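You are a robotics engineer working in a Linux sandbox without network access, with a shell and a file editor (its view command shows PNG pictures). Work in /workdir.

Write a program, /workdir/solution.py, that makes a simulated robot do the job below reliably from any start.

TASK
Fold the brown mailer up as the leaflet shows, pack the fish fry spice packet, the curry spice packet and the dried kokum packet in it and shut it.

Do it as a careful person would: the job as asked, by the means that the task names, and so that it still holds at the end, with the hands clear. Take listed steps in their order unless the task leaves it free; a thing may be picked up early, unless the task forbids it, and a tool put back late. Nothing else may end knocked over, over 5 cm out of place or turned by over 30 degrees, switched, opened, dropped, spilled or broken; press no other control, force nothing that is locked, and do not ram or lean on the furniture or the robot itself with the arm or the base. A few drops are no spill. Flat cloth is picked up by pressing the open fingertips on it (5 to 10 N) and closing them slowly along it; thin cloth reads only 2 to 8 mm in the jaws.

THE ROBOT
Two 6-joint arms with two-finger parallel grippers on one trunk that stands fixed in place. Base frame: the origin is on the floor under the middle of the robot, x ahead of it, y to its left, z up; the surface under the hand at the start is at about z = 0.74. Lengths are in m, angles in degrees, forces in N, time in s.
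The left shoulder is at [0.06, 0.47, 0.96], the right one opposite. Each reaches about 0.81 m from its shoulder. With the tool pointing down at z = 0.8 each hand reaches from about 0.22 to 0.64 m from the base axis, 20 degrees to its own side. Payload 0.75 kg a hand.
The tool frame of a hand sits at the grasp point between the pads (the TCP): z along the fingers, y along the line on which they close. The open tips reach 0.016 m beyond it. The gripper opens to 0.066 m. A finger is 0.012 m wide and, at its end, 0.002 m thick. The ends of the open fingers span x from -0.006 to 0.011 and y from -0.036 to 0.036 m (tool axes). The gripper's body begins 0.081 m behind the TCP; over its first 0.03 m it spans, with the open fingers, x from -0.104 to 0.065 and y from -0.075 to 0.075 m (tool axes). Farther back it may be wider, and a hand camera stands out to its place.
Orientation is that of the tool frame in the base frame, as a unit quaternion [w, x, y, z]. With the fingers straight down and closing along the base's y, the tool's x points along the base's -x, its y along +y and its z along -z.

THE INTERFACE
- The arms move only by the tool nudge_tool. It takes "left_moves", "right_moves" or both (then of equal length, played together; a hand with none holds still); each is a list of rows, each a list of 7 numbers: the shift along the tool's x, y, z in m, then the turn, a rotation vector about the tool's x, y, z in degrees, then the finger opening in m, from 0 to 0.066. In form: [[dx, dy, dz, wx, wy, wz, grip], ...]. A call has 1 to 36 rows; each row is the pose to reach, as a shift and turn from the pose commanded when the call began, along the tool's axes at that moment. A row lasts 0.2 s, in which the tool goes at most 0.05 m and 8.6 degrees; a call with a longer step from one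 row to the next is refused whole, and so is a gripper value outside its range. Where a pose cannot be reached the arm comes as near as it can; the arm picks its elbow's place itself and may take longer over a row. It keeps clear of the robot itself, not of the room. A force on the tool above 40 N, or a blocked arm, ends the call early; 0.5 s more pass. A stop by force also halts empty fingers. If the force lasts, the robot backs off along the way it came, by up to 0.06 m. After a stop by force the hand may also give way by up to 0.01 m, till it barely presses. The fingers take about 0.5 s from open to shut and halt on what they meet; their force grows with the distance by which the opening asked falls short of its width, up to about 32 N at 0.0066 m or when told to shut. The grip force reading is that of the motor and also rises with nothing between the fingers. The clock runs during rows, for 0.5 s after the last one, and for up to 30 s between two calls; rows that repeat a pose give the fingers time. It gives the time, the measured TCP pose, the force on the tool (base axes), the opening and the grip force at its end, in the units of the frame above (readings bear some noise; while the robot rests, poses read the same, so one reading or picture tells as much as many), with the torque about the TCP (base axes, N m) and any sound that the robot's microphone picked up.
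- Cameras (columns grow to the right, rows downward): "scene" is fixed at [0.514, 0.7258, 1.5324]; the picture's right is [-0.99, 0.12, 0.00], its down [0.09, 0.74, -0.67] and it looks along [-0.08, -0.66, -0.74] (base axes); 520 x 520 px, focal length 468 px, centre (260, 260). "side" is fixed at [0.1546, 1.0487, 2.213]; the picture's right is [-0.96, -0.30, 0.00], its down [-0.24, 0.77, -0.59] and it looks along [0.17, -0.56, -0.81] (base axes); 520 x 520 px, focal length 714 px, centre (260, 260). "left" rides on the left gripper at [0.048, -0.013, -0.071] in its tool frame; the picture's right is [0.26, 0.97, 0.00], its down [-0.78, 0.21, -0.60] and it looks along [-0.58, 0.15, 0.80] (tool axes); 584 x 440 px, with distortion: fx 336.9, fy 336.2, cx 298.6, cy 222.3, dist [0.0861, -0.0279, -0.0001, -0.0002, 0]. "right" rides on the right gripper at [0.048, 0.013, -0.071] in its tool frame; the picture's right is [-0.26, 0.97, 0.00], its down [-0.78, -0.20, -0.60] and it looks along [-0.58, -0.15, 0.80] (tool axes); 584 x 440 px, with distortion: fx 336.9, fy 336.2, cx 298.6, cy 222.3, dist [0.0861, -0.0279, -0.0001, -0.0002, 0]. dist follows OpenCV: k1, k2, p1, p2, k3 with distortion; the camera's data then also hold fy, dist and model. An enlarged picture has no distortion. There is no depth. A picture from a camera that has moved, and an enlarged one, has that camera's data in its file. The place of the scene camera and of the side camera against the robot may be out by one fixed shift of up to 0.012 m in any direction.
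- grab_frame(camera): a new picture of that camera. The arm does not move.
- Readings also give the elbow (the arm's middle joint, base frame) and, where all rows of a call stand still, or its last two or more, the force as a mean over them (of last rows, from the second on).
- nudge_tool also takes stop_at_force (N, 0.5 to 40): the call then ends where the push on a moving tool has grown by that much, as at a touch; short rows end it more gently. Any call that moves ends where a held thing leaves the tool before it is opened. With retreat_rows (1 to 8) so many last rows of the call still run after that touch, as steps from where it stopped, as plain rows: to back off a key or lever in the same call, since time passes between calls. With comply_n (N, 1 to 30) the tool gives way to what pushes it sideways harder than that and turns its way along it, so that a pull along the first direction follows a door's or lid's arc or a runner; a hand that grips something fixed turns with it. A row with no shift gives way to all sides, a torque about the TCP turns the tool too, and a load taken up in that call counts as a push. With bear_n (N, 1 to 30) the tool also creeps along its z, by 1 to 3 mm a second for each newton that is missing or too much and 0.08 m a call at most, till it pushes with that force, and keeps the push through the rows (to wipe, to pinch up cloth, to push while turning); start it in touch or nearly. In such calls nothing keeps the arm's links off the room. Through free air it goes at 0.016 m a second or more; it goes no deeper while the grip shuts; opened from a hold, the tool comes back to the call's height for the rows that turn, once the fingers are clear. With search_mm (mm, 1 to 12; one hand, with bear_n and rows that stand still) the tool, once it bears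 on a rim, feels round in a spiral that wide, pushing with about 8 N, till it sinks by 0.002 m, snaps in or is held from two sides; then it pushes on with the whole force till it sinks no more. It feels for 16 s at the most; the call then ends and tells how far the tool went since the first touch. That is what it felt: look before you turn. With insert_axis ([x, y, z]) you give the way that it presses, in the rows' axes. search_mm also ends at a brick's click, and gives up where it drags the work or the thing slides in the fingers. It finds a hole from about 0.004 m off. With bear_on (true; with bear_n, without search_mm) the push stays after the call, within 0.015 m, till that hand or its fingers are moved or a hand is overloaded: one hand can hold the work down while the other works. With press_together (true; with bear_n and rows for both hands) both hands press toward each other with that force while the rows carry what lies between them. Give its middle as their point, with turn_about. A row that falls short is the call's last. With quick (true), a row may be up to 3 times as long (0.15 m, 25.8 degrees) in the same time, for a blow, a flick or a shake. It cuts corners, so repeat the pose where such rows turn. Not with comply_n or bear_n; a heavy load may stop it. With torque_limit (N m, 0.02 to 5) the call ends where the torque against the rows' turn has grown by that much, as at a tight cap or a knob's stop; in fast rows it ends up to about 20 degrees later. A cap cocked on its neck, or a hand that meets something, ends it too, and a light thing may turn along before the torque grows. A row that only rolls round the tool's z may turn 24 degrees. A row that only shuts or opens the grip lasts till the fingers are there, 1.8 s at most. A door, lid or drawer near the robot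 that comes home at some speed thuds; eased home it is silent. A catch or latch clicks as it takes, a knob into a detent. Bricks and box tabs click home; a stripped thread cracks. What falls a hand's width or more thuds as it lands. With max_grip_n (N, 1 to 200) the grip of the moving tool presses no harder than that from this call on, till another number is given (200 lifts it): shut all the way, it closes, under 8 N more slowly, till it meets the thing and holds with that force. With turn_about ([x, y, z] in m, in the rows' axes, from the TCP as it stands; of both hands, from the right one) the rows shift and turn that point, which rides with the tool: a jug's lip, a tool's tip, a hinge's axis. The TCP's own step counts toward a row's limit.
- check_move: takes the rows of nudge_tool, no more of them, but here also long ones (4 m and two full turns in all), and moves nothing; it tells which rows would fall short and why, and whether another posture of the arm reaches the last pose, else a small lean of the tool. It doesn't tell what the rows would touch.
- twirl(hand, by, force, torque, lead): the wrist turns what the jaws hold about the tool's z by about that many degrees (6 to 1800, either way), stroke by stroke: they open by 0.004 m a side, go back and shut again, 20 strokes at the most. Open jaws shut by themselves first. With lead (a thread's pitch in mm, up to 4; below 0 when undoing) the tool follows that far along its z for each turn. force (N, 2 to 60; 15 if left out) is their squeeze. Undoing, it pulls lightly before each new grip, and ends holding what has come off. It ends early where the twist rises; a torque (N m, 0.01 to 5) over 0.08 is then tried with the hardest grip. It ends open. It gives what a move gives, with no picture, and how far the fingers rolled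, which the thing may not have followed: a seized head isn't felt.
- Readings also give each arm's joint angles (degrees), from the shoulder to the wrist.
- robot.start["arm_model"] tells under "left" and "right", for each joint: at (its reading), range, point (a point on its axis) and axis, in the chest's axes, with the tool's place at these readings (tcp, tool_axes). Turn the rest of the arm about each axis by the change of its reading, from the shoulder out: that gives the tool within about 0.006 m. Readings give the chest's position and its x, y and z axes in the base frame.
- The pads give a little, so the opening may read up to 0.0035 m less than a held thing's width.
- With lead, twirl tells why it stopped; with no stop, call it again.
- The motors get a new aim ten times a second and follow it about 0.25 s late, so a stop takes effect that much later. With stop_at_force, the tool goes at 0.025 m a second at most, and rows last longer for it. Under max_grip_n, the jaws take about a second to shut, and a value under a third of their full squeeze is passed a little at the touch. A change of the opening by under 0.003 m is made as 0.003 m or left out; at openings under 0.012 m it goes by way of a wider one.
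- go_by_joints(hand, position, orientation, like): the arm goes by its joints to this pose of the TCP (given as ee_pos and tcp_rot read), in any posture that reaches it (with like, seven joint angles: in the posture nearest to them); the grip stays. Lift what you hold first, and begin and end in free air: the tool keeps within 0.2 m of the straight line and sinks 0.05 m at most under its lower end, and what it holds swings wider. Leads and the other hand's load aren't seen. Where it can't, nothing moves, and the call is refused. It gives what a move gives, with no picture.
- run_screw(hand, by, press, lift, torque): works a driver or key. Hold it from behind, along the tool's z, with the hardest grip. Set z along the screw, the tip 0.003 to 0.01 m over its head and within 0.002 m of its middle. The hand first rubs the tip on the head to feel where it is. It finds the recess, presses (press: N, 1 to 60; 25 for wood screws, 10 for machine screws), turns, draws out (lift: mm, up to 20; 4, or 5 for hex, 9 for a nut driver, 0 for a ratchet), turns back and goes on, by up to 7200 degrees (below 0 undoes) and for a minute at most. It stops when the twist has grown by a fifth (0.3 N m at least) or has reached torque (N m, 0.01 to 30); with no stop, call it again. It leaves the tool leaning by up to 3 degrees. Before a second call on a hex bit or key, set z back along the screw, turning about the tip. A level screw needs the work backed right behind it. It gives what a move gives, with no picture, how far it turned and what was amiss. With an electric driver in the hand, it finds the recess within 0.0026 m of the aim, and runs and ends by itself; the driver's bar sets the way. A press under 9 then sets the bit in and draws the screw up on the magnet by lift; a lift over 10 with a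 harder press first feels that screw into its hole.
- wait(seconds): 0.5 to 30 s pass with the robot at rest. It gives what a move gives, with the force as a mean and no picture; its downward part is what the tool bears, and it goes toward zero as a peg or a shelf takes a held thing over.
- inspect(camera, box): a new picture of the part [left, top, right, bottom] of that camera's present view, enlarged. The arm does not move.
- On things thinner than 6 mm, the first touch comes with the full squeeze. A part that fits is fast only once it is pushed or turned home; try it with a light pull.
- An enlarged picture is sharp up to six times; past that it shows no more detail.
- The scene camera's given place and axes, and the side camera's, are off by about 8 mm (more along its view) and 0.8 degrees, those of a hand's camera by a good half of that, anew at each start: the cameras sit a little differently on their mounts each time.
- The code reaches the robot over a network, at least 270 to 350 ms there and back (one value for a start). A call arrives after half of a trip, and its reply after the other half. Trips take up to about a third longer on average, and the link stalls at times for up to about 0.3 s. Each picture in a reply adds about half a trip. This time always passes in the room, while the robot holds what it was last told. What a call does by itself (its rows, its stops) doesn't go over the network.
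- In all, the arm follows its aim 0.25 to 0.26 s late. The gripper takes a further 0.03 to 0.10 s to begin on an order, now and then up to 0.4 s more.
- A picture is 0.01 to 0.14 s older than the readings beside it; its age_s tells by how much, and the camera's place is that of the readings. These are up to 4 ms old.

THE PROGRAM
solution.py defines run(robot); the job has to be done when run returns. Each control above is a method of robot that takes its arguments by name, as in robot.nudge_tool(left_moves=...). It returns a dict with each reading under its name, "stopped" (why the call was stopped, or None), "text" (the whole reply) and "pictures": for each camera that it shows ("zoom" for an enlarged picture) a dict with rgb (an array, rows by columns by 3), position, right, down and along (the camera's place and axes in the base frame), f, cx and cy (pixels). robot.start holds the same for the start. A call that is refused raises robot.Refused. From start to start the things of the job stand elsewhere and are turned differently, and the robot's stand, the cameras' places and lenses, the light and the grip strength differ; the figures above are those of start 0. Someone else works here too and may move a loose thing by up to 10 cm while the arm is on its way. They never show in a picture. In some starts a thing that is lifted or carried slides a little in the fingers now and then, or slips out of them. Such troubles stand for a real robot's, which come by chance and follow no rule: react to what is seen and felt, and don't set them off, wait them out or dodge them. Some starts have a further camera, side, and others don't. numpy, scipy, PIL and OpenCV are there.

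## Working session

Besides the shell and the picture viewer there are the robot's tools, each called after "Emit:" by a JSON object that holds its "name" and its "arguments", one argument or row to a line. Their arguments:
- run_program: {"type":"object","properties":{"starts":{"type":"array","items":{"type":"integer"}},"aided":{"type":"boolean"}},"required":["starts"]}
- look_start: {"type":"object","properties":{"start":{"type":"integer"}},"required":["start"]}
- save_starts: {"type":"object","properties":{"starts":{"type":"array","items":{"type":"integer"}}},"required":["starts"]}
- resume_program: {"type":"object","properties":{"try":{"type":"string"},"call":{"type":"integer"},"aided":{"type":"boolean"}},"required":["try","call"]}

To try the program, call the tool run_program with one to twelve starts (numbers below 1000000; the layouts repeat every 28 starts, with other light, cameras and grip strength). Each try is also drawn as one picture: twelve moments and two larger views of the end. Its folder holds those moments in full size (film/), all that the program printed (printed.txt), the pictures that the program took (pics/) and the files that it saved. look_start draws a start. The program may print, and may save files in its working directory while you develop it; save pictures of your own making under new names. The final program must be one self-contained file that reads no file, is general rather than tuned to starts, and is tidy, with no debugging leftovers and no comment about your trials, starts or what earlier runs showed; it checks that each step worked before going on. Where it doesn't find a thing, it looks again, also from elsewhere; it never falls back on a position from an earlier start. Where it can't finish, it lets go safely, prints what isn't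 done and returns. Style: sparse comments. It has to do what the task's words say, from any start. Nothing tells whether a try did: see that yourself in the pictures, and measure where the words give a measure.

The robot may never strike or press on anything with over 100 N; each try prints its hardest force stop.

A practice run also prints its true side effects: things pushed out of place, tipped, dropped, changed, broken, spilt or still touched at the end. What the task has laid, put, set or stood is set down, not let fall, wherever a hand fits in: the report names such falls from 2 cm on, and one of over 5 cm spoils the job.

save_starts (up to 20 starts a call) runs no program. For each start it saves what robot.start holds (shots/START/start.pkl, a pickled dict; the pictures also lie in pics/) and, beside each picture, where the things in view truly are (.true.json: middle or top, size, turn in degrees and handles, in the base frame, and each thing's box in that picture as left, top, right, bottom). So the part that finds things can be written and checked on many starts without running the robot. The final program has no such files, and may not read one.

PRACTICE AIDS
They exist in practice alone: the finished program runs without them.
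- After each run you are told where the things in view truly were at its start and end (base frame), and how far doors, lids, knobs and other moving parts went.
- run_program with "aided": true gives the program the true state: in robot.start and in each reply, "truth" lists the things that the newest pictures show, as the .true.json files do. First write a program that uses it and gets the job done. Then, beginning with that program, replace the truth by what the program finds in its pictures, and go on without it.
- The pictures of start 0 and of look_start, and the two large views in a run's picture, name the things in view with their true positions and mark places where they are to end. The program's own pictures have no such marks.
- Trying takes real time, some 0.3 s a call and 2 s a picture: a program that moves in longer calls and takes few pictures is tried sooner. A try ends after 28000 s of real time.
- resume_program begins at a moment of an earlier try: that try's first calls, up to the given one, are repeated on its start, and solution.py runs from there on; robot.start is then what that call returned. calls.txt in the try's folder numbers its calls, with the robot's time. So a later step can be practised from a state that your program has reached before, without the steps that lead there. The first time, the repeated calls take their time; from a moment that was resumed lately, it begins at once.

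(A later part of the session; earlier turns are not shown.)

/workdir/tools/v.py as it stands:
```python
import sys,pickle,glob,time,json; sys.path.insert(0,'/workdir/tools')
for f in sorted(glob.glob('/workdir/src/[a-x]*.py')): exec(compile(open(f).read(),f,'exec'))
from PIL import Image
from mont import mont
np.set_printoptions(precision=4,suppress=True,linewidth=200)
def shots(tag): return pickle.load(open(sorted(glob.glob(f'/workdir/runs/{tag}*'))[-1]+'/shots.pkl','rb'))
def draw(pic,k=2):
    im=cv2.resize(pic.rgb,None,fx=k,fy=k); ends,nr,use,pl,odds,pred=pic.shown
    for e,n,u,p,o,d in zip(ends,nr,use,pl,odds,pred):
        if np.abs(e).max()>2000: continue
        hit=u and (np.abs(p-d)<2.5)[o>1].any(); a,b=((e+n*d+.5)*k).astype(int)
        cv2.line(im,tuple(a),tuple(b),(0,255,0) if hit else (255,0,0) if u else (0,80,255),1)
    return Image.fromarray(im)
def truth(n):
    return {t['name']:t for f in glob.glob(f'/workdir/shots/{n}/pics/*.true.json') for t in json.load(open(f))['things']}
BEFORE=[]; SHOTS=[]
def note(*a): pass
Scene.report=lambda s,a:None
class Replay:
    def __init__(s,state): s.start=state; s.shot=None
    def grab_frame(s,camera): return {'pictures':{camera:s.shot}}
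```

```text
truly, at the start (base frame, m): brown mailer middle [0.337, 0.225, 0.741], turned -73.0 degrees; fish fry spice packet middle [0.3, -0.165, 0.752], turned -81.0 degrees; brown mailer inside top [0.341, 0.226, 0.743], turned -73.0 degrees; curry spice packet middle [0.395, -0.155, 0.752], turned -88.0 degrees; dried kokum packet middle [0.489, -0.146, 0.752], turned -82.0 degrees; brown mailer front wall middle [0.253, 0.199, 0.741], turned to -0.0 degrees (shut 90.0, open 0.0); narrow parcel tray middle [0.395, -0.155, 0.745], turned -84.0 degrees; brown mailer right front ear middle [0.29, 0.082, 0.741], turned to -0.0 degrees (shut 90.0, open 0.0); brown mailer right inner wall middle [0.401, 0.015, 0.741], turned to 0.0 degrees (shut 90.0, open 0.0); brown mailer right outer wall middle [0.378, 0.091, 0.741], turned to -0.0 degrees (shut 90.0, open 0.0); brown mailer right wall top middle [0.39, 0.053, 0.741], turned to 0.0 degrees (shut 90.0, open 0.0); brown mailer back wall middle [0.422, 0.25, 0.741], turned to -0.0 degrees (shut 90.0, open 0.0); brown mailer right back ear middle [0.456, 0.132, 0.741], turned to 0.0 degrees (shut 90.0, open 0.0); brown mailer left front ear middle [0.219, 0.317, 0.741], turned to -0.0 degrees (shut 90.0, open 0.0); brown mailer left outer wall middle [0.296, 0.358, 0.741], turned to -0.0 degrees (shut 90.0, open 0.0); brown mailer left back ear middle [0.384, 0.367, 0.741], turned to 0.0 degrees (shut 90.0, open 0.0)
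truly, at the end (base frame, m): brown mailer middle [0.34, 0.118, 0.741], turned -97.0 degrees; fish fry spice packet middle [0.339, 0.122, 0.751], turned -96.0 degrees; brown mailer inside top [0.344, 0.117, 0.743], turned -97.0 degrees; curry spice packet middle [0.34, 0.118, 0.767], turned -96.0 degrees; dried kokum packet middle [0.34, 0.119, 0.783], turned -97.0 degrees; brown mailer left wall top middle [0.352, 0.217, 0.814], turned to 94.0 degrees (shut 90.0, open 0.0); brown mailer left front ear middle [0.323, 0.22, 0.777], turned to 89.5 degrees (shut 90.0, open 0.0); brown mailer left outer wall middle [0.352, 0.22, 0.778], turned to 89.6 degrees (shut 90.0, open 0.0); brown mailer left lid wing middle [0.353, 0.208, 0.786], turned to 92.5 degrees (shut 90.0, open 0.0); brown mailer left inner wall middle [0.351, 0.213, 0.778], turned to 85.4 degrees (shut 90.0, open 0.0); narrow parcel tray middle [0.395, -0.155, 0.745], turned -84.0 degrees; brown mailer left back ear middle [0.379, 0.214, 0.776], turned to 89.5 degrees (shut 90.0, open 0.0); brown mailer right wall top middle [0.328, 0.018, 0.814], turned to 92.9 degrees (shut 90.0, open 0.0); brown mailer lid middle [0.34, 0.118, 0.812], turned to 91.4 degrees (shut 90.0, open 0.0); brown mailer right outer wall middle [0.328, 0.015, 0.778], turned to 89.6 degrees (shut 90.0, open 0.0); brown mailer right front ear middle [0.299, 0.022, 0.777], turned to 89.5 degrees (shut 90.0, open 0.0)
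truly, parts that move: brown mailer front wall turns from 90 (shut) to 0 (open) degrees: -0 at the start, -0 to 136.9 on the way, 89.3 at the end; brown mailer right front ear turns from 90 (shut) to 0 (open) degrees: -0 at the start, -12.2 to 172 on the way, 89.5 at the end; brown mailer right inner wall turns from 90 (shut) to 0 (open) degrees: 0 at the start, 0 to 110.4 on the way, 85.9 at the end; brown mailer right outer wall turns from 90 (shut) to 0 (open) degrees: -0 at the start, -0.2 to 90.4 on the way, 89.6 at the end; brown mailer right wall top turns from 90 (shut) to 0 (open) degrees: 0 at the start, -0.1 to 99 on the way, 92.9 at the end; brown mailer back wall turns from 90 (shut) to 0 (open) degrees: -0 at the start, -0 to 150.1 on the way, 91 at the end; brown mailer right back ear turns from 90 (shut) to 0 (open) degrees: 0 at the start, -39.7 to 172 on the way, 89.5 at the end; brown mailer left front ear turns from 90 (shut) to 0 (open) degrees: -0 at the start, -4.2 to 172 on the way, 89.5 at the end

start 12: the program ran to its end; ended at 294 s after 150 calls; force stops 0; side effects: none; picture: runs/072_start12/film.png
truly, at the start (base frame, m): brown mailer middle [0.257, 0.034, 0.741], turned -101.0 degrees; fish fry spice packet middle [0.495, -0.31, 0.752], turned 81.0 degrees; brown mailer inside top [0.261, 0.033, 0.743], turned -101.0 degrees; curry spice packet middle [0.402, -0.29, 0.752], turned 74.0 degrees; dried kokum packet middle [0.309, -0.271, 0.752], turned 80.0 degrees; brown mailer back wall middle [0.344, 0.016, 0.741], turned to -0.0 degrees (shut 90.0, open 0.0); narrow parcel tray middle [0.402, -0.29, 0.745], turned 78.0 degrees; brown mailer front wall middle [0.171, 0.051, 0.741], turned to -0.0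 degrees (shut 90.0, open 0.0); brown mailer right back ear middle [0.318, -0.104, 0.741], turned to 0.0 degrees (shut 90.0, open 0.0); brown mailer right outer wall middle [0.23, -0.104, 0.741], turned to -0.0 degrees (shut 90.0, open 0.0); brown mailer left back ear middle [0.366, 0.137, 0.741], turned to 0.0 degrees (shut 90.0, open 0.0); brown mailer lid middle [0.428, -0.001, 0.741], turned to -0.0 degrees (shut 90.0, open 0.0); brown mailer left outer wall middle [0.285, 0.171, 0.741], turned to -0.0 degrees (shut 90.0, open 0.0); brown mailer right front ear middle [0.148, -0.07, 0.741], turned to -0.0 degrees (shut 90.0, open 0.0); brown mailer right wall top middle [0.222, -0.143, 0.741], turned to 0.0 degrees (shut 90.0, open 0.0); brown mailer left front ear middle [0.197, 0.171, 0.741], turned to -0.0 degrees (shut 90.0, open 0.0)
truly, at the end (base frame, m): brown mailer middle [0.353, 0.235, 0.742], turned -87.0 degrees; fish fry spice packet middle [0.496, -0.31, 0.752], turned 80.0 degrees; brown mailer inside top [0.357, 0.235, 0.743], turned -87.0 degrees; curry spice packet middle [0.403, -0.29, 0.752], turned 74.0 degrees; dried kokum packet middle [0.31, -0.269, 0.752], turned 80.0 degrees; brown mailer right inner wall middle [0.367, 0.017, 0.742], turned to 0.1 degrees (shut 90.0, open 0.0); brown mailer right wall top middle [0.364, 0.056, 0.742], turned to -0.1 degrees (shut 90.0, open 0.0); brown mailer right outer wall middle [0.362, 0.095, 0.742], turned to 0.0 degrees (shut 90.0, open 0.0); brown mailer right back ear middle [0.441, 0.117, 0.762], turned to 0.0 degrees (shut 90.0, open 0.0); brown mailer right front ear middle [0.275, 0.107, 0.742], turned to 0.4 degrees (shut 90.0, open 0.0); brown mailer right lid wing middle [0.511,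 0.126, 0.813], turned to 0.1 degrees (shut 90.0, open 0.0); brown mailer left lid wing middle [0.491, 0.361, 0.82], turned to 18.6 degrees (shut 90.0, open 0.0); brown mailer left outer wall middle [0.345, 0.375, 0.742], turned to 0.0 degrees (shut 90.0, open 0.0); brown mailer left back ear middle [0.426, 0.362, 0.762], turned to 0.1 degrees (shut 90.0, open 0.0); brown mailer left wall top middle [0.343, 0.415, 0.742], turned to -0.1 degrees (shut 90.0, open 0.0); brown mailer left inner wall middle [0.34, 0.453, 0.742], turned to 0.1 degrees (shut 90.0, open 0.0)
truly, parts that move: brown mailer back wall turns from 90 (shut) to 0 (open) degrees: -0 at the start, -0 to 88.4 on the way, 36.2 at the end; brown mailer front wall turns from 90 (shut) to 0 (open) degrees: -0 at the start, -0 to 0.1 on the way, 0.1 at the end; brown mailer right back ear turns from 90 (shut) to 0 (open) degrees: 0 at the start, -0.1 to 0 on the way, 0 at the end; brown mailer right outer wall turns from 90 (shut) to 0 (open) degrees: -0 at the start, -0 to 0.6 on the way, 0 at the end; brown mailer left back ear turns from 90 (shut) to 0 (open) degrees: 0 at the start, 0 to 0.1 on the way, 0.1 at the end; brown mailer lid turns from 90 (shut) to 0 (open) degrees: -0 at the start, -0.5 to 1.8 on the way, -0.5 at the end; brown mailer left outer wall turns from 90 (shut) to 0 (open) degrees: -0 at the start, -0 to -0 on the way, 0 at the end; brown mailer right front ear turns from 90 (shut) to 0 (open) degrees: -0 at the start, -0 to 0.5 on the way, 0.4 at the end
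TROUBLE the mailer does not slide into place
TROUBLE the mailer does not slide into place
TROUBLE the mailer does not slide into place
FAILED Trouble('the mailer does not slide into place')
```

```bash
cd /workdir && cat n2 && echo ---- && sed -n '/>> shut/,$p' runs/072_start2/notes.txt | cut -c1-250; echo; sed -n '/>> shut/,$p' runs/072_start6/notes.txt | cut -c1-250
```

```text
#!/bin/bash
./nt "$@" | sed -E 's/ (lid|tuck|[lr]wing|rbe|rfe)=[^ ]*//g; s/ click 0//' | cut -c1-190
----
309 623s >> shut
311 look l 117/m139 6 -3 0.5 front=91(90) back=91 tuck=73(73) lfe=89(90)? lbe=93(90)? lout=90(90) ltop=86(94)? lin=95(85)? lwing=90(90) rfe=85? rbe=82? rout=93 rtop=74? rin=107? rwing=94(94)
313 astride | 338 112 -1 -6/0 back=90 front=90 lbe=90 lin=85 lout=90 ltop=94 lwing=90 rtop=93 rwing=94 tuck=73
314 tuck in | 338 112 -1 -6/0 back=91 front=90 lfe=90 lid=30 lin=85 lout=90 ltop=94 lwing=90 rtop=93 rwing=94 tuck=117
315 ((50, 116, 0.036, 0.038), array([-0.001, -0.001,  0.002])) | 338 112 -1 -6/0 back=91 front=90 lfe=90 lid=42 lin=85 lout=90 ltop=94 lwing=90 rtop=93 rwing=94 tuck=119
316 ((66, 111, 0.036, 0.035), array([-0.002, -0.001,  0.001])) | 338 112 -1 -6/0 back=91 front=90 lbe=90 lfe=90 lid=60 lin=85 lout=90 ltop=94 lwing=90 rwing=94 tuck=115
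317 ((73, 0.036, -12), array([0.003, 0.001, 0.002])) | 337 112 -1 -6/0 back=91 front=89 lbe=90 lfe=90 lid=64 lin=85 lout=90 ltop=94 lwing=90 rwing=94 tuck=107
318 ((82, 0.036, 0), array([0.001, 0.001, 0.001])) | 337 112 -1 -6/0 back=91 front=89 lbe=90 lfe=90 lid=75 lin=85 lout=90 ltop=94 lwing=90 rwing=94 tuck=102
319 ((91, 0.036, 8), array([0.001, 0.001, 0.001])) | 337 112 -1 -6/0 back=91 front=89 lbe=90 lfe=90 lid=86 lin=85 lout=90 ltop=94 lwing=90 rwing=94 tuck=94
320 pressed 1 | 336 114 -1 -5/0 back=91 front=89 lbe=90 lfe=90 lid=92 lin=85 lout=90 ltop=94 lwing=90 rwing=94 tuck=88
321 left | 336 114 -1 -5/0 back=91 front=89 lbe=90 lfe=90 lid=91 lin=85 lout=90 ltop=94 lwing=90 rtop=93 tuck=88
323 look l 22/70/95/86/m4/m44/m60/m81 5 -1 -0.4 front=87(89) back=96(91) lid=83(91) tuck=90(88) lfe=85(90)? lbe=93(90)? lout=90(90) ltop=90(94)? lin=97(85)? lwing=92(90)? rfe=85? rbe=79? rout=95 rtop=80? rin=104? rwing=92?
TROUBLE the lid does not stay shut [('shut', 1579)]
325 650s >> trouble1
332 look l 27/67/70/80/m-9/m50/m29/m56 5 -2 -0.1 front=90(89) back=95(91) lid=84(91) tuck=90(88) lfe=80(90) lbe=90(90)? lout=90(90) ltop=81(94)? lin=106(85)? lwing=92(90)? rfe=85? rbe=81? rout=95 rtop=80? rin=104? rwing=92?
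332 662s >> fold_tuck1
338 look l 41/m19 5 0 -0.4 front=88(89) back=95(91) lid=84(91) tuck=84(88) lfe=80? lbe=90? lout=92 ltop=79(94)? lin=108? lwing=94? rfe=85(89)? rbe=81(90)? rout=93(90) rtop=88(95)? rin=104(84)? rwing=92(94)?
hold off [ 2. -4.  7.]
TROUBLE a move was cut short [('fold_tuck', 1504), ('lead', 991), ('go', 201), ('go', 294), ('play', 289)]
342 680s >> trouble2
jump left True [-1.  1.  2.]
jump right True [ 0. -1.  3.]
352 look l -10/31/66/65/87/m-26/m11/m46/m24/m71 5 -1 -0.3 front=90(89) back=95(91) lid=85(91) tuck=90(88) lfe=80(90) lbe=87(90)? lout=90(90) ltop=75(94)? lin=113(86)? lwing=95(90)? rfe=85? rbe=81? rout=93 rtop=91? rin=104? rwing=92?
352 696s >> fold_tuck2
358 look l 39/m24 4 1 -1.1 front=88(89) back=94(91) lid=85(91) tuck=87(88) lfe=80? lbe=83? lout=92 ltop=73(94)? lin=114? lwing=98? rfe=85(89)? rbe=81(90)? rout=93(90) rtop=93(95)? rin=105(84)? rwing=92(94)?
hold off [ 0. -5.  7.]
TROUBLE a move was cut short [('fold_tuck', 1504), ('lead', 991), ('go', 201), ('go', 294), ('play', 289)]
FAILED Trouble('a move was cut short') [('fold_tuck', 1504), ('lead', 991), ('go', 201), ('go', 294), ('play', 289)]

344 702s >> shut
346 look l 71/m129 -4 -4 -0.6 front=92(90) back=90(90) lid=3(3) tuck=72(72) lfe=91(90)? lbe=101(90)? lout=87(90) ltop=82(93)? lin=107(86)? lwing=96(94) rfe=84? rbe=98? rout=93 rtop=91? rin=89? rwing=94(94)
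348 astride | 356 112 -1 -13/0 back=90 front=90 lbe=90 lid=3 lin=86 lout=90 ltop=93 lwing=94 rtop=94 rwing=94 tuck=72
349 tuck in | 356 112 -1 -13/0 back=90 front=90 lfe=90 lid=31 lin=86 lout=90 ltop=93 lwing=94 rtop=94 rwing=94 tuck=116
350 ((50, 116, 0.036, 0.038), array([-0.002, -0.002,  0.002])) | 356 112 -1 -13/0 back=91 front=90 lfe=90 lid=42 lin=86 lout=90 ltop=93 lwing=94 rtop=94 rwing=94 tuck=117
351 ((66, 111, 0.036, 0.035), array([-0.002, -0.002,  0.002])) | 356 112 -1 -13/0 back=91 front=90 lfe=90 lid=58 lin=86 lout=90 ltop=93 lwing=94 rtop=94 rwing=94 tuck=115
352 ((73, 0.036, -12), array([ 0.002, -0.001,  0.001])) | 355 113 -1 -13/0 back=91 front=89 lfe=90 lid=64 lin=86 lout=90 ltop=93 lwing=94 rtop=94 rwing=94 tuck=107
353 ((82, 0.036, 0), array([ 0.001, -0.   , -0.   ])) | 354 113 -1 -13/0 back=91 front=89 lfe=90 lid=75 lin=86 lout=90 ltop=93 lwing=94 rtop=94 rwing=94 tuck=102
354 ((91, 0.036, 8), array([ 0.001, -0.   ,  0.   ])) | 354 113 -1 -13/0 back=91 front=89 lbe=90 lfe=90 lid=85 lin=86 lout=90 ltop=93 lwing=94 rwing=94 tuck=94
355 pressed 1 | 354 113 -1 -13/0 back=91 front=89 lbe=90 lfe=90 lid=92 lin=86 lout=90 ltop=93 lwing=94 rwing=94 tuck=88
356 left | 354 113 -1 -13/0 back=91 front=89 lfe=90 lid=92 lin=86 lout=90 ltop=93 lwing=94 rtop=94 rwing=94 tuck=88
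358 look l 26/68/97/99/m7/m51/m76/m84 -3 -3 -0.3 front=87(89) back=95(91) lid=85(92) tuck=89(88) lfe=95(90)? lbe=101(90)? lout=87(90) ltop=77(93)? lin=111(86)? lwing=90(94)? rfe=84? rbe=98? rout=94 rtop=91(94)? rin=89? rwing=93?
TROUBLE the lid does not stay shut [('shut', 1579)]
360 728s >> trouble1
367 look l 17/59/62/68/m-8/m42/m19/m45 -3 -2 -0.3 front=88(89) back=93(91) lid=89(92) tuck=87(88) lfe=100(90)? lbe=101(90)? lout=89(90) ltop=74(93)? lin=112(86)? lwing=91(94)? rfe=84? rbe=98? rout=97 rtop=90(94)? rin=89? rwing=93?
367 742s >> fold_tuck1
370 look l 127/m108 -4 -0 -0.5 front=87(89) back=94(91) lid=86(92) tuck=90(88) lfe=108(90)? lbe=102(90) lout=89(90) ltop=73(93)? lin=113(86)? lwing=102(94) rfe=78? rbe=105? rout=94 rtop=89(94)? rin=89? rwing=93?
TROUBLE a move was cut short [('fold_tuck', 1495), ('put_home', 1302), ('take_wall', 1274), ('go', 201), ('go', 294), ('play', 289)]
373 752s >> trouble2
jump left True [ 2. -2.  1.]
jump right True [0. 3. 3.]
382 look l -13/21/51/60/56/m-14/m15/m51/m52/m50 -5 3 -0.3 front=87(89) back=94 lid=40(92) tuck=57(88)? lfe=107(90)? lbe=102(90)? lout=92(90) ltop=72(93)? lin=115(86)? lwing=100(94) rfe=78? rbe=105? rout=94(90)? rtop=89(94)? rin=89? rwing=90?
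382 765s >> fold_tuck2
385 look l 58/m43 -4 -2 0.3 front=90(89) back=93(91) lid=33(92) tuck=59(88)? lfe=113(90) lbe=102(90)? lout=89(90) ltop=71(93)? lin=115(86)? lwing=89(94) rfe=78? rbe=105? rout=94? rtop=89(94)? rin=89? rwing=91?
TROUBLE a move was cut short [('fold_tuck', 1495), ('put_home', 1302), ('take_wall', 1274), ('go', 201), ('go', 294), ('play', 289)]
FAILED Trouble('a move was cut short') [('fold_tuck', 1495), ('put_home', 1302), ('take_wall', 1274), ('go', 201), ('go', 294), ('play', 289)]
```

```bash
cd /workdir && sed -n '/>> pack/,$p' runs/072_start9/notes.txt | cut -c1-200 | head -24; echo; cut -c1-220 runs/072_start12/notes.txt | head -50
```

```text
225 472s >> pack
227 look r 103 -4 2 -0.2 front=90(90) back=91(90) lid=-35(-33) lfe=93 lbe=91 lout=91 ltop=87(95)? lin=96? rfe=90(90)? rbe=90(90)? rout=92(90) rtop=81(94)? rin=97(86)? rwing=-12(-11)?
glance fish 0.96 -3 3 2 -0 curr 0.95 -6 4 7 -0 drie 0.94 -3 3 3 -0
glance fish 0.59 -3 0 5 -0 curr 0.81 -3 1 3 0 drie 0.38 -1 6 -1 -0
glance fish 0.58 -3 -0 6 -0 curr 0.80 -3 1 3 -0 drie 0.40 4 15 -11 -0
glance fish 0.60 -3 1 5 -0 curr 0.81 -3 1 3 0 drie 0.42 3 14 -10 1
glance fish 0.59 -3 1 3 -0 curr 0.81 -3 1 3 0 drie 0.42 4 15 -10 0
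glance fish 0.60 -3 0 5 -0 curr 0.81 -3 2 3 0 drie 0.38 -0 6 -2 -0
glance fish 0.59 -3 1 5 -0 curr 0.81 -3 1 3 0 drie 0.39 0 20 -21 -43
glance fish 0.60 -3 1 4 -0 curr 0.81 -3 2 3 0 drie 0.38 0 19 -20 -43
glance fish 0.61 -3 1 5 -0 curr 0.81 -3 2 3 0 drie 0.38 -1 6 -2 -0
glance fish 0.61 -3 0 5 -0 curr 0.81 -3 2 3 0 drie 0.38 -1 6 -1 -0
glance fish 0.61 -3 0 5 -0 curr 0.80 -2 6 -2 -0 drie 0.37 -3 16 -18 -43
glance fish 0.61 -3 1 4 -1 curr 0.80 -3 1 3 0 drie 0.38 -2 17 -18 -43
glance fish 0.59 -3 0 4 -0 curr 0.81 -3 1 3 -0 drie 0.41 4 15 -11 0
glance fish 0.61 -3 0 5 -0 curr 0.81 -2 6 -3 -0 drie 0.39 -1 5 -1 -0
glance fish 0.59 -3 1 4 -0 curr 0.81 -2 6 -3 -0 drie 0.39 -1 5 -1 -0
glance fish 0.58 -3 1 4 -0 curr 0.81 -3 2 3 0 drie 0.42 4 15 -11 0
glance fish 0.62 -3 0 5 -0 curr 0.80 -3 1 3 0 drie 0.38 -1 5 -1 -0
glance fish 0.60 -3 0 5 -0 curr 0.80 -3 1 3 0 drie 0.38 -2 17 -18 -43
glance fish 0.58 -2 0 5 -0 curr 0.81 -3 1 3 0 drie 0.41 4 15 -11 -0
TROUBLE the fish fry packet is not to be seen [('pack', 1468), ('locate', 1404)]
267 523s >> trouble1
274 look l 150 -5 1 0.2 front=91(90) back=90(90) lid=-34(-33) lfe=91(90)? lbe=91(90)? lout=88(90) ltop=86(95)? lin=97(85)? lwing=-1(-3)? rfe=92? rbe=92? rout=93 rtop=83 rin=97 rwing=-10(-11)

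0 0s >> find
fingers 46
3 look l -1/m115 12 6 -0.8
5 look l 126/m110 12 1 -0.7
7 look l 114/m99 15 -0 -0.4
fingers 28
10 look r 151/m135 13 0 -0.8
12 look r 108/m91 13 1 -0.8
12 20s >> back_wall
19 look l 133/m122 12 4 -0.1
24 look l 121 12 4 -0.1
hold off [ 0. -6.  3.]
29 pried -7.6/-0.5 0.1/-0.4 26.9/51.7 | 293 249 0 2/0 lwing=54
32 look l 38/45/47 11 3 -0.8 lwing=22(24)
37 look l 50 10 3 -0.1 lwing=22(24)
hold off [-0.  0.  3.]
40 pinched 1.7 | 292 246 -1 1/0 lwing=45
42 farthest w 1.7 | 286 248 0 5/0 back=88 lid=2 lwing=8
48 look l 101/109/111 9 3 -0.2 back=39(40) lwing=16
55 look l -124/m96 10 3 -0.1 back=36 lbe=3(0) lwing=14(18)
62 look l 100/m102 9 2 -0.7 back=36 lbe=3(0) lwing=13(18)
69 look l 101/m102 10 3 0.1 back=36 lbe=4(0) lwing=13(18)
76 look l 96/m97 10 3 0.0 back=36 lbe=4(0) lwing=13(18)
TROUBLE the mailer does not slide into place [('back_wall', 1036), ('set_back', 1018), ('bring', 928)]
77 149s >> trouble1
84 look l 124/132/128/116/63/m107/m114/m112/m98/m80 11 2 0.1 back=35(36) tuck=-3(0) lbe=4(0) lwing=15(18)
84 161s >> back_wall1
91 look l 84/m91 10 3 -0.4 back=36 lbe=4(0) lwing=14(18)
98 look l 95/m97 10 3 -0.3 back=36 lbe=4(0) lwing=14(18)
105 look l -4/m96 10 2 -0.6 back=35 lbe=3(0) lwing=13(18)
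112 look l -5/m98 11 2 0.1 back=36 lbe=4(0) lwing=13(19)
TROUBLE the mailer does not slide into place [('back_wall', 1036), ('set_back', 1018), ('bring', 928)]
113 222s >> trouble2
121 look l 121/128/126/117/56 11 2 0.1 back=34(36) lid=3(-0) tuck=-4(0) lbe=3(0) lwing=17(19)
121 236s >> back_wall2
128 look l -9/m96 10 3 -0.3 back=35 lbe=3(0) lwing=15(19)
135 look l -7/m95 10 3 -0.6 back=36 lbe=5(0) lwing=14(19)
142 look l 80/m102 10 3 -0.6 back=35 lbe=4(0) lwing=15(19)
149 look l -12/m99 10 3 0.3 back=35 lbe=5(0) lwing=15(19)
TROUBLE the mailer does not slide into place [('back_wall', 1036), ('set_back', 1018), ('bring', 928)]
FAILED Trouble('the mailer does not slide into place') [('back_wall', 1036), ('set_back', 1018), ('bring', 928)]
```

```bash
cd /workdir && ./lg 0 072_start12 | sed -n '/^48 /,/^63 /p' | cut -c1-200 | head -30; grep -n "^5[0-9] " runs/072_start12/log.txt | cut -c1-200 | head -20; cat zm; cat tools/pk.py; cat tools/ov.py
```

```text
69:50 95s l [289 469 769] [-3 -1  1] F [0 0 2] w0.0  | 289 242 0 2/0 
70:50 95s r [304  26 771] [ 1 -2  2] F [0 1 2] w0.0  | 289 242 0 2/0 
71:51 96s l [287 469 761] [-5 -1  1] F [-4  0 27] w0.0  | 289 242 0 2/0 
72:51 96s r [303  22 760] [-1 -5  0] F [-1 -4 14] w0.0  | 289 242 0 2/0 
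73:52 102s l [436 456 760] [ 2 -1 -1] F [-2  1  1] w0.0  | 324 234 0 12/0 lwing=19
74:52 102s r [383  14 761] [ 4 -3  0] F [-5 -1 10] w0.0  | 324 234 0 12/0 lwing=19
75:53 103s l [437 455 860] [ 1 -1  0] F [-1 -1 -2] w0.0  | 326 230 0 13/0 lwing=18
76:53 103s r [382  13 864] [-1 -1  3] F [ 0  0 -2] w0.0  | 326 230 0 13/0 lwing=18
77:54 105s l [352 397 939] [-1  1 -2] F [3 0 0] w65.9  | 326 230 0 13/0 lwing=18
79:56 108s l [284 451 849] [-2 -2  0] F [ 4  0 -1] w0.0  | 326 230 0 13/0 lwing=18
80:56 108s r [380  19 850] [-2 -1  1] F [-2 -4  1] w0.0  | 326 230 0 13/0 lwing=18
81:57 110s l [284 452 769] [-3  0  1] F [1 0 2] w0.0  | 326 230 0 13/0 lwing=18
82:57 110s r [380  18 768] [-2 -2 -1] F [ 0 -1  1] w0.0  | 326 230 0 13/0 lwing=18
83:58 111s l [280 451 761] [-6 -1  1] F [-7  1 30] w0.0  | 326 231 0 13/0 
84:58 111s r [379  17 760] [-3 -3  0] F [-2 -4 13] w0.0  | 326 231 0 13/0 
85:59 116s l [438 459 760] [ 3  0 -1] F [-2  0  1] w0.0  | 325 231 -1 11/0 lwing=18
86:59 116s r [352  27 761] [-20   8   1] F [0 0 2] w0.0  | 325 231 -1 11/0 lwing=18
#!/usr/bin/env python3
# ./zm [runprefix] [first] [last]: zoom pictures of a run side by side
import sys,glob
from PIL import Image
a=sys.argv[1:]; d=sorted(glob.glob('/workdir/runs/'+(a[0] if a and a[0]!='l' else '')+'*'))[-1]
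F=sorted(glob.glob(d+'/pics/*zoom.png')); F=F[int(a[1]) if len(a)>1 else -2:int(a[2]) if len(a)>2 else None]
w=min(520,1400//min(len(F),4)); n=min(len(F),4); m=Image.new('RGB',(w*n,w*((len(F)+n-1)//n)))
for i,f in enumerate(F): m.paste(Image.open(f).resize((w,w)),(w*(i%n),w*(i//n)))
m.save('/workdir/view/m1.png'); print(len(F))
# pk.py RUN:CALL:name ... : packet outlines in recorded pictures
exec(open('/workdir/tools/v.py').read())
ims=[]
for a in sys.argv[1:]:
    tag,n,name=a.split(':'); s=[s for s in shots(tag) if s['n']>=int(n) and s['box'] is None][0]; pic=Picture(s['pic']); im=pic.rgb.copy(); name=[k for k in PACKETS if k.startswith(name)][0]
    for o in packet_outlines(pic,name,.22): im[o[:,1].astype(int),o[:,0].astype(int)]=(0,255,0)
    ims.append(Image.fromarray(im))
mont(ims,'/workdir/view/m1.png',2,700,sys.argv[1:])
# ov.py RUN i j ... : overlay of looks (index into before.pkl, negative from the end) refitted with the present code
exec(open('/workdir/tools/v.py').read())
def relook(tag,i,edit=None,**kw):
    d=sorted(glob.glob(f'/workdir/runs/{tag}*'))[-1]; S=pickle.load(open(d+'/shots.pkl','rb')); B=pickle.load(open(d+'/before.pkl','rb'))[i]; s=S[B['shot']]
    rp=Replay(s['r']); rp.shot=s['pic']; rig=Rig(rp); sc=Scene(rig); sc.x,sc.cov=B['x'].copy(),B['cov'].copy(); sc.mounted={rig.left,rig.right}
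    if edit: edit(sc)
    arm=getattr(rig,s['cam']); sc.level=dict(B.get('level') or {s['cam']:{'066':.305,'005':.3}.get(tag[:3],.26 if s['cam']=='left' else .33)})
    sc.found=sc.look(arm,**{**B.get('guesses',{}),**kw}); return sc,s
if __name__=='__main__':
    ims=[]
    for i in sys.argv[2:]:
        sc,s=relook(sys.argv[1],int(i)); ims.append(draw(sc.picture)); print(s['n'],round(sc.score),sc.pose,{k:round(v) for k,v in sc.angles.items() if abs(v)>2})
    mont(ims,'/workdir/view/m1.png',min(2,len(ims)),760,sys.argv[2:])
```

View /workdir/runs/072_start12/film.png

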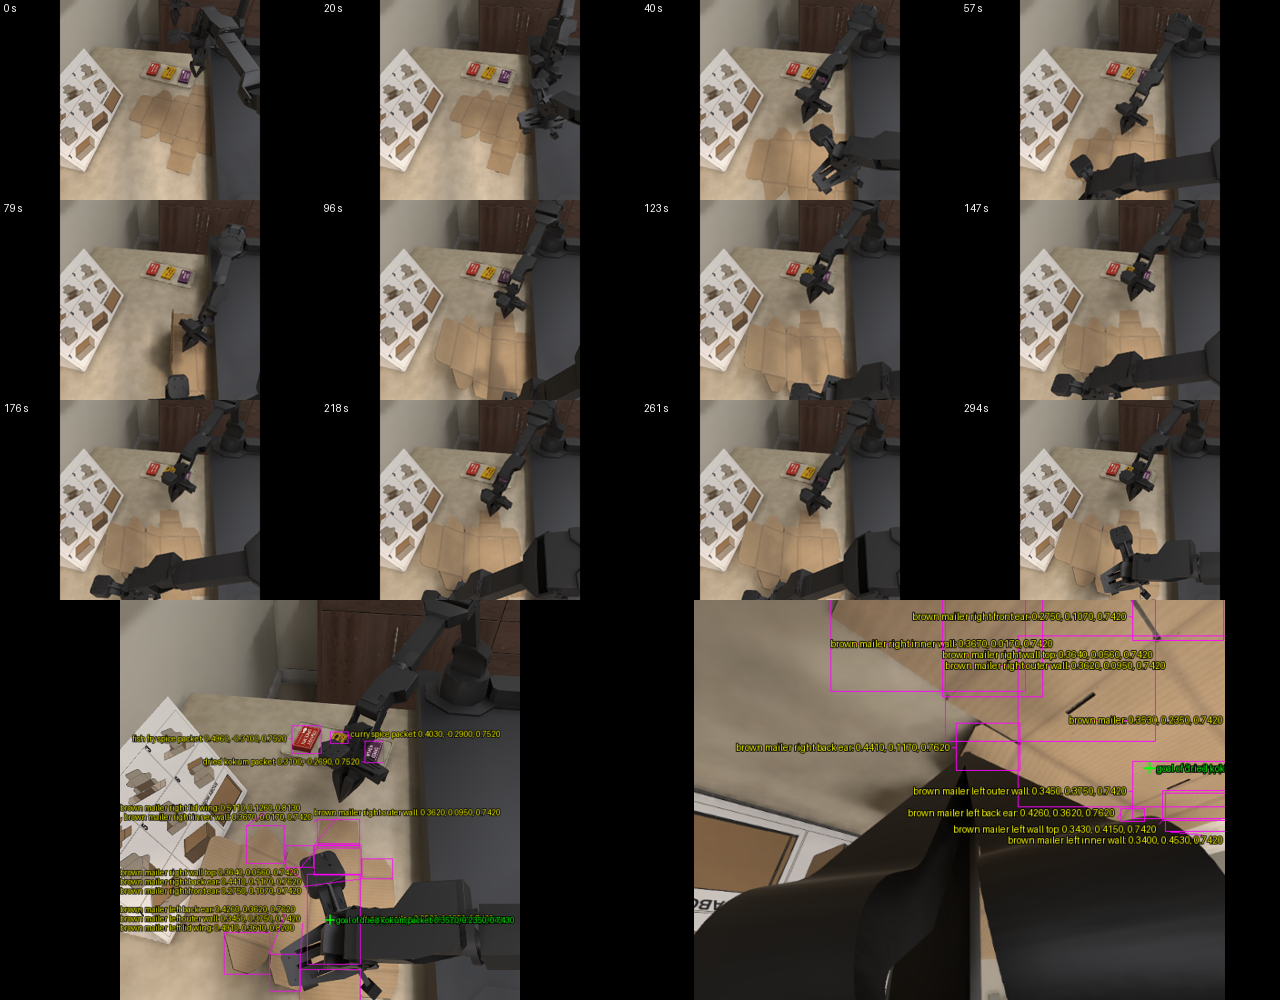

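```bash
cd /workdir && awk '$1+0>=13 && $1+0<=17 || $1+0>=63 && $1+0<=74 || $1+0>=85 && $1+0<=103' runs/072_start12/log.txt | grep -v '##' | awk '$6!="" {print}' | grep -E " 7[56][0-9]\]" | cut -c1-110; for s in 3 4 10; do echo; awk '$1+0>=49 && $1+0<=56' runs/072_start$s/log.txt | grep -E " 7[56][0-9]\]" | cut -c1-110 | head -4; done; python3 tools/pk.py 072_start9:231:fish 072_start9:229:fish
```

```text
14 25s l [465 123 769] [1 4 1] F [ 1 -1  1] w0.0  | 257 34 -1 -11/0 
14 25s r [ 335 -102  768] [ 3 -2  0] F [1 0 0] w0.0  | 257 34 -1 -11/0 
15 26s l [462 124 760] [-2  5  0] F [-4  4 14] w0.0  | 257 34 0 -11/0 
15 26s r [ 333 -105  760] [ 1 -5  0] F [-2 -3 15] w0.0  | 257 34 0 -11/0 
16 34s l [469 393 759] [-1 10  0] F [ 3 -2  5] w0.0  | 292 248 0 2/0 
16 34s r [384 135 760] [-1 -1  0] F [-4 -8 12] w0.0  | 292 248 0 2/0 
64 124s l [292 457 768] [-2  2  0] F [0 0 1] w0.0  | 324 232 0 11/0 
65 126s l [290 457 761] [-4  1  1] F [-4  2 25] w0.0  | 324 232 0 11/0 
65 126s r [370  15 761] [ 1 -5  0] F [-1 -2 13] w0.0  | 324 232 0 11/0 
66 131s l [437 458 760] [ 3  0 -1] F [-2  1  1] w0.0  | 326 234 -1 10/0 lwing=18
66 131s r [373  19 761] [1 0 0] F [-3 -6 11] w0.0  | 326 234 -1 10/0 lwing=18
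72 140s l [292 460 761] [-5  1  1] F [-3  0 21] w0.0  | 326 234 0 10/0 
72 140s r [367  19 760] [-4 -3  0] F [-3 -3 13] w0.0  | 326 234 0 10/0 
73 146s l [436 456 760] [ 2 -2 -1] F [-2  0  1] w0.0  | 328 231 0 10/0 lwing=18
73 146s r [369  19 763] [-3  1  2] F [-1 -2  2] w0.0  | 328 231 0 10/0 lwing=18
86 167s l [296 457 768] [-3  2  0] F [0 0 2] w0.0  | 327 231 -1 10/0 
86 167s r [373  20 768] [0 1 0] F [1 0 1] w0.0  | 327 231 -1 10/0 
87 169s l [294 457 761] [-4  2  1] F [-3  1 19] w0.0  | 327 231 0 10/0 
87 169s r [371  17 760] [-2 -1  0] F [-2 -4 16] w0.0  | 327 231 0 10/0 
88 174s l [435 459 761] [2 1 0] F [-3  0  0] w0.0  | 328 230 0 10/0 lwing=18
88 174s r [365  21 761] [-7  2  0] F [-2 -4  8] w0.0  | 328 230 0 10/0 lwing=18
93 182s l [299 457 768] [-2  2  0] F [0 1 1] w0.0  | 328 230 0 10/0 
94 184s l [296 457 761] [-5  2  1] F [-6  3 30] w0.0  | 328 230 0 10/0 
94 184s r [370  13 761] [-2 -5  0] F [-2 -2 13] w0.0  | 328 230 0 10/0 
95 189s l [436 459 759] [ 3  1 -2] F [-2  1  1] w0.0  | 330 234 0 10/0 lwing=18
95 189s r [369  21 761] [-3  2  0] F [-4 -6 11] w0.0  | 330 234 0 10/0 lwing=18
100 197s l [301 460 767] [-2  1 -1] F [1 0 1] w0.0  | 330 234 0 10/0 
100 197s r [375  20 769] [ 1 -2  0] F [0 0 1] w0.0  | 330 234 0 10/0 
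101 198s l [299 460 761] [-4  2  1] F [-4  0 27] w0.0  | 330 234 0 10/0 
101 198s r [374  18 760] [ 0 -4  0] F [-2 -4 14] w0.0  | 330 234 0 10/0 
102 204s l [435 455 761] [ 2 -2  0] F [-3  0  1] w0.0  | 333 231 0 9/0 lwing=18
102 204s r [362  23 764] [-10   4   3] F [-2 -3  0] w0.0  | 333 231 0 9/0 lwing=18


51 91s l [288 460 769] [-3  1  1] F [1 0 1] w0.0  | 288 233 -1 1/0 
51 91s r [291  17 768] [1 0 0] F [0 0 2] w0.0  | 288 233 -1 1/0 
52 92s l [285 459 760] [-6  0  0] F [-2  2 13] w0.0  | 288 233 0 1/0 
52 92s r [289  14 761] [-1 -3  0] F [ 0 -3 15] w0.0  | 288 233 0 1/0 

50 90s l [319 458 768] [-1 -1  0] F [1 0 2] w0.0  | 316 230 0 -1/0 lwing=19
50 90s r [308  12 763] [ 2 -5 -5] F [-2 -3  1] w0.0  | 316 230 0 -1/0 lwing=19
51 92s l [315 458 760] [-4 -1  0] F [-4  1 21] w0.0  | 317 231 0 -1/0 
51 92s r [308  12 761] [ 2 -4  1] F [-2 -5 15] w0.0  | 317 231 0 -1/0 
```

View /workdir/view/m1.png

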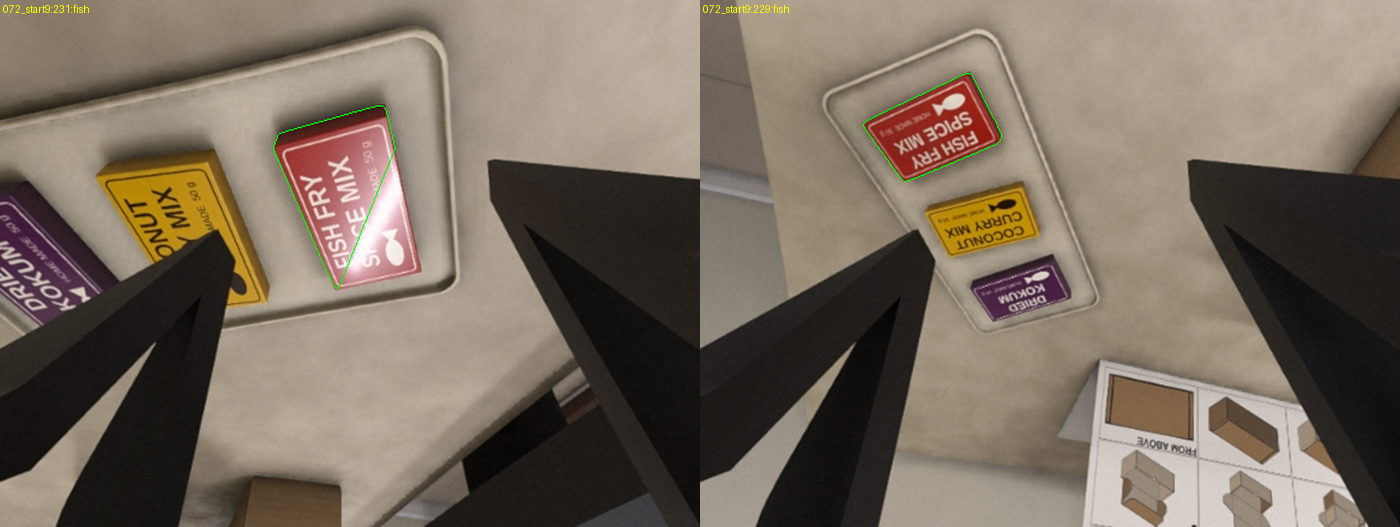

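```bash
cd /workdir && cat > tools/slides.py <<'E'
import sys,glob,re
for d in sorted(glob.glob('/workdir/runs/'+sys.argv[1]+'*')):
    L={}
    for l in open(d+'/log.txt'):
        m=re.match(r'(\d+) (\d+)s ([lr]) \[(.*?)\] \[(.*?)\] F \[(.*?)\] w(\S+).*\| (\S+ \S+ \S+ \S+)?',l)
        if m: L.setdefault(int(m[1]),{})[m[3]]=dict(t=int(m[2]),p=list(map(int,m[4].split())),e=list(map(int,m[5].split())),F=list(map(int,m[6].split())),b=m[8])
    out=[]
    for n in L:
        a,b=L.get(n-1,{}),L[n]
        if len(a)==2==len(b) and all(x[h]['p'][2]<767 for x in(a,b) for h in 'lr') and b['l']['t']-a['l']['t']>2:
            out.append('  %d l%s→%s F%d→%d ez%d  r F%d→%d e%s | %s → %s'%(n,a['l']['p'][:2],b['l']['p'][:2],a['l']['F'][2],b['l']['F'][2],b['l']['e'][2],a['r']['F'][2],b['r']['F'][2],b['r']['e'][:2],a['l']['b'],b['l']['b']))
    print(d[-11:]); print('\n'.join(out[:6]))
E
python3 tools/slides.py 072 | cut -c1-130
```

```text
072_start10
  16 l[463, 395]→[494, 358] F14→11 ez0  r F18→5 e[-9, -1] | 337 225 0 17/0 → 323 235 0 -1/0
  52 l[315, 458]→[435, 460] F21→10 ez0  r F15→11 e[4, -2] | 317 231 0 -1/0 → 390 243 0 -5/0
072_start11
  16 l[524, 156]→[495, 390] F20→4 ez1  r F19→10 e[-2, 1] | 342 41 0 -4/0 → 326 248 0 2/0
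  52 l[315, 474]→[434, 457] F27→9 ez1  r F18→10 e[3, -2] | 325 248 0 2/0 → 392 238 0 -3/0
072_start12
  16 l[462, 124]→[469, 393] F14→5 ez0  r F15→12 e[-1, -1] | 257 34 0 -11/0 → 292 248 0 2/0
  52 l[287, 469]→[436, 456] F27→1 ez-1  r F14→10 e[4, -3] | 289 242 0 2/0 → 324 234 0 12/0
  59 l[280, 451]→[438, 459] F30→1 ez-1  r F13→2 e[-20, 8] | 326 231 0 13/0 → 325 231 -1 11/0
  66 l[290, 457]→[437, 458] F25→1 ez-1  r F13→11 e[1, 0] | 324 232 0 11/0 → 326 234 -1 10/0
  73 l[292, 460]→[436, 456] F21→1 ez-1  r F13→2 e[-3, 1] | 326 234 0 10/0 → 328 231 0 10/0
  88 l[294, 457]→[435, 459] F19→0 ez0  r F16→8 e[-7, 2] | 327 231 0 10/0 → 328 230 0 10/0
/072_start2
  16 l[535, 310]→[510, 374] F16→5 ez0  r F16→13 e[-2, 1] | 364 180 0 2/0 → 338 243 0 1/0
  53 l[331, 466]→[431, 459] F18→6 ez0  r F16→10 e[4, -4] | 332 241 0 0/0 → 377 239 0 -2/0
  60 l[384, 465]→[425, 458] F19→11 ez0  r F16→4 e[-4, -2] | 378 238 0 -1/0 → 389 233 0 -5/0
072_start25
  17 l[473, 336]→[520, 366] F16→7 ez-1  r F14→18 e[-13, 0] | 376 140 0 28/0 → 351 219 0 5/0
  62 l[334, 456]→[430, 460] F11→3 ez-1  r F16→9 e[5, -4] | 338 223 0 0/0 → 383 235 0 -5/0
/072_start3
  16 l[517, 337]→[510, 371] F14→4 ez1  r F15→1 e[-27, 7] | 400 159 0 21/0 → 347 230 0 5/0
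  23 l[505, 368]→[515, 361] F17→12 ez0  r F19→5 e[-9, 0] | 346 231 0 5/0 → 343 241 0 -1/0
  59 l[345, 461]→[430, 459] F20→13 ez0  r F18→10 e[5, -4] | 341 237 0 -2/0 → 394 239 0 -6/0
  126 l[439, 453]→[394, 460] F18→7 ez1  r F19→5 e[-5, -2] | 411 234 0 -8/0 → 386 239 0 -5/0
/072_start4
  17 l[387, 409]→[477, 351] F12→7 ez0  r F16→5 e[-11, 0] | 293 215 0 30/0 → 292 236 0 2/0
  53 l[285, 459]→[435, 460] F13→1 ez-2  r F15→10 e[2, -2] | 288 233 0 1/0 → 346 239 0 7/0
  60 l[320, 463]→[431, 457] F16→6 ez0  r F14→0 e[-5, 1] | 347 237 0 7/0 → 374 235 0 -1/0
  67 l[381, 460]→[425, 460] F14→7 ez0  r F14→12 e[0, -1] | 374 234 0 -1/0 → 392 237 -1 -4/0
  143 l[444, 456]→[392, 459] F13→5 ez0  r F11→5 e[-5, -3] | 408 237 0 -8/0 → 386 238 0 -5/0
/072_start6
  16 l[573, 314]→[503, 365] F16→6 ez0  r F16→1 e[13, -14] | 376 271 0 -22/0 → 340 249 0 0/0
  61 l[333, 464]→[431, 458] F11→10 ez0  r F14→10 e[6, -3] | 337 240 0 0/0 → 384 244 0 -2/0
/072_start8
  16 l[584, 364]→[501, 361] F15→5 ez0  r F14→6 e[-4, -3] | 391 277 0 -9/0 → 331 250 0 0/0
  60 l[340, 464]→[431, 459] F20→9 ez0  r F15→10 e[4, -3] | 328 242 0 -1/0 → 381 244 0 -4/0
/072_start9
  16 l[522, 144]→[474, 383] F14→5 ez0  r F11→8 e[-3, 1] | 328 69 -1 -15/0 → 313 250 -1 0/0
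  23 l[480, 377]→[482, 360] F17→11 ez1  r F13→5 e[-1, -5] | 312 251 0 0/0 → 312 237 0 0/0
  61 l[303, 457]→[435, 459] F17→11 ez1  r F10→10 e[4, -3] | 308 229 0 0/0 → 394 237 0 -3/0
```

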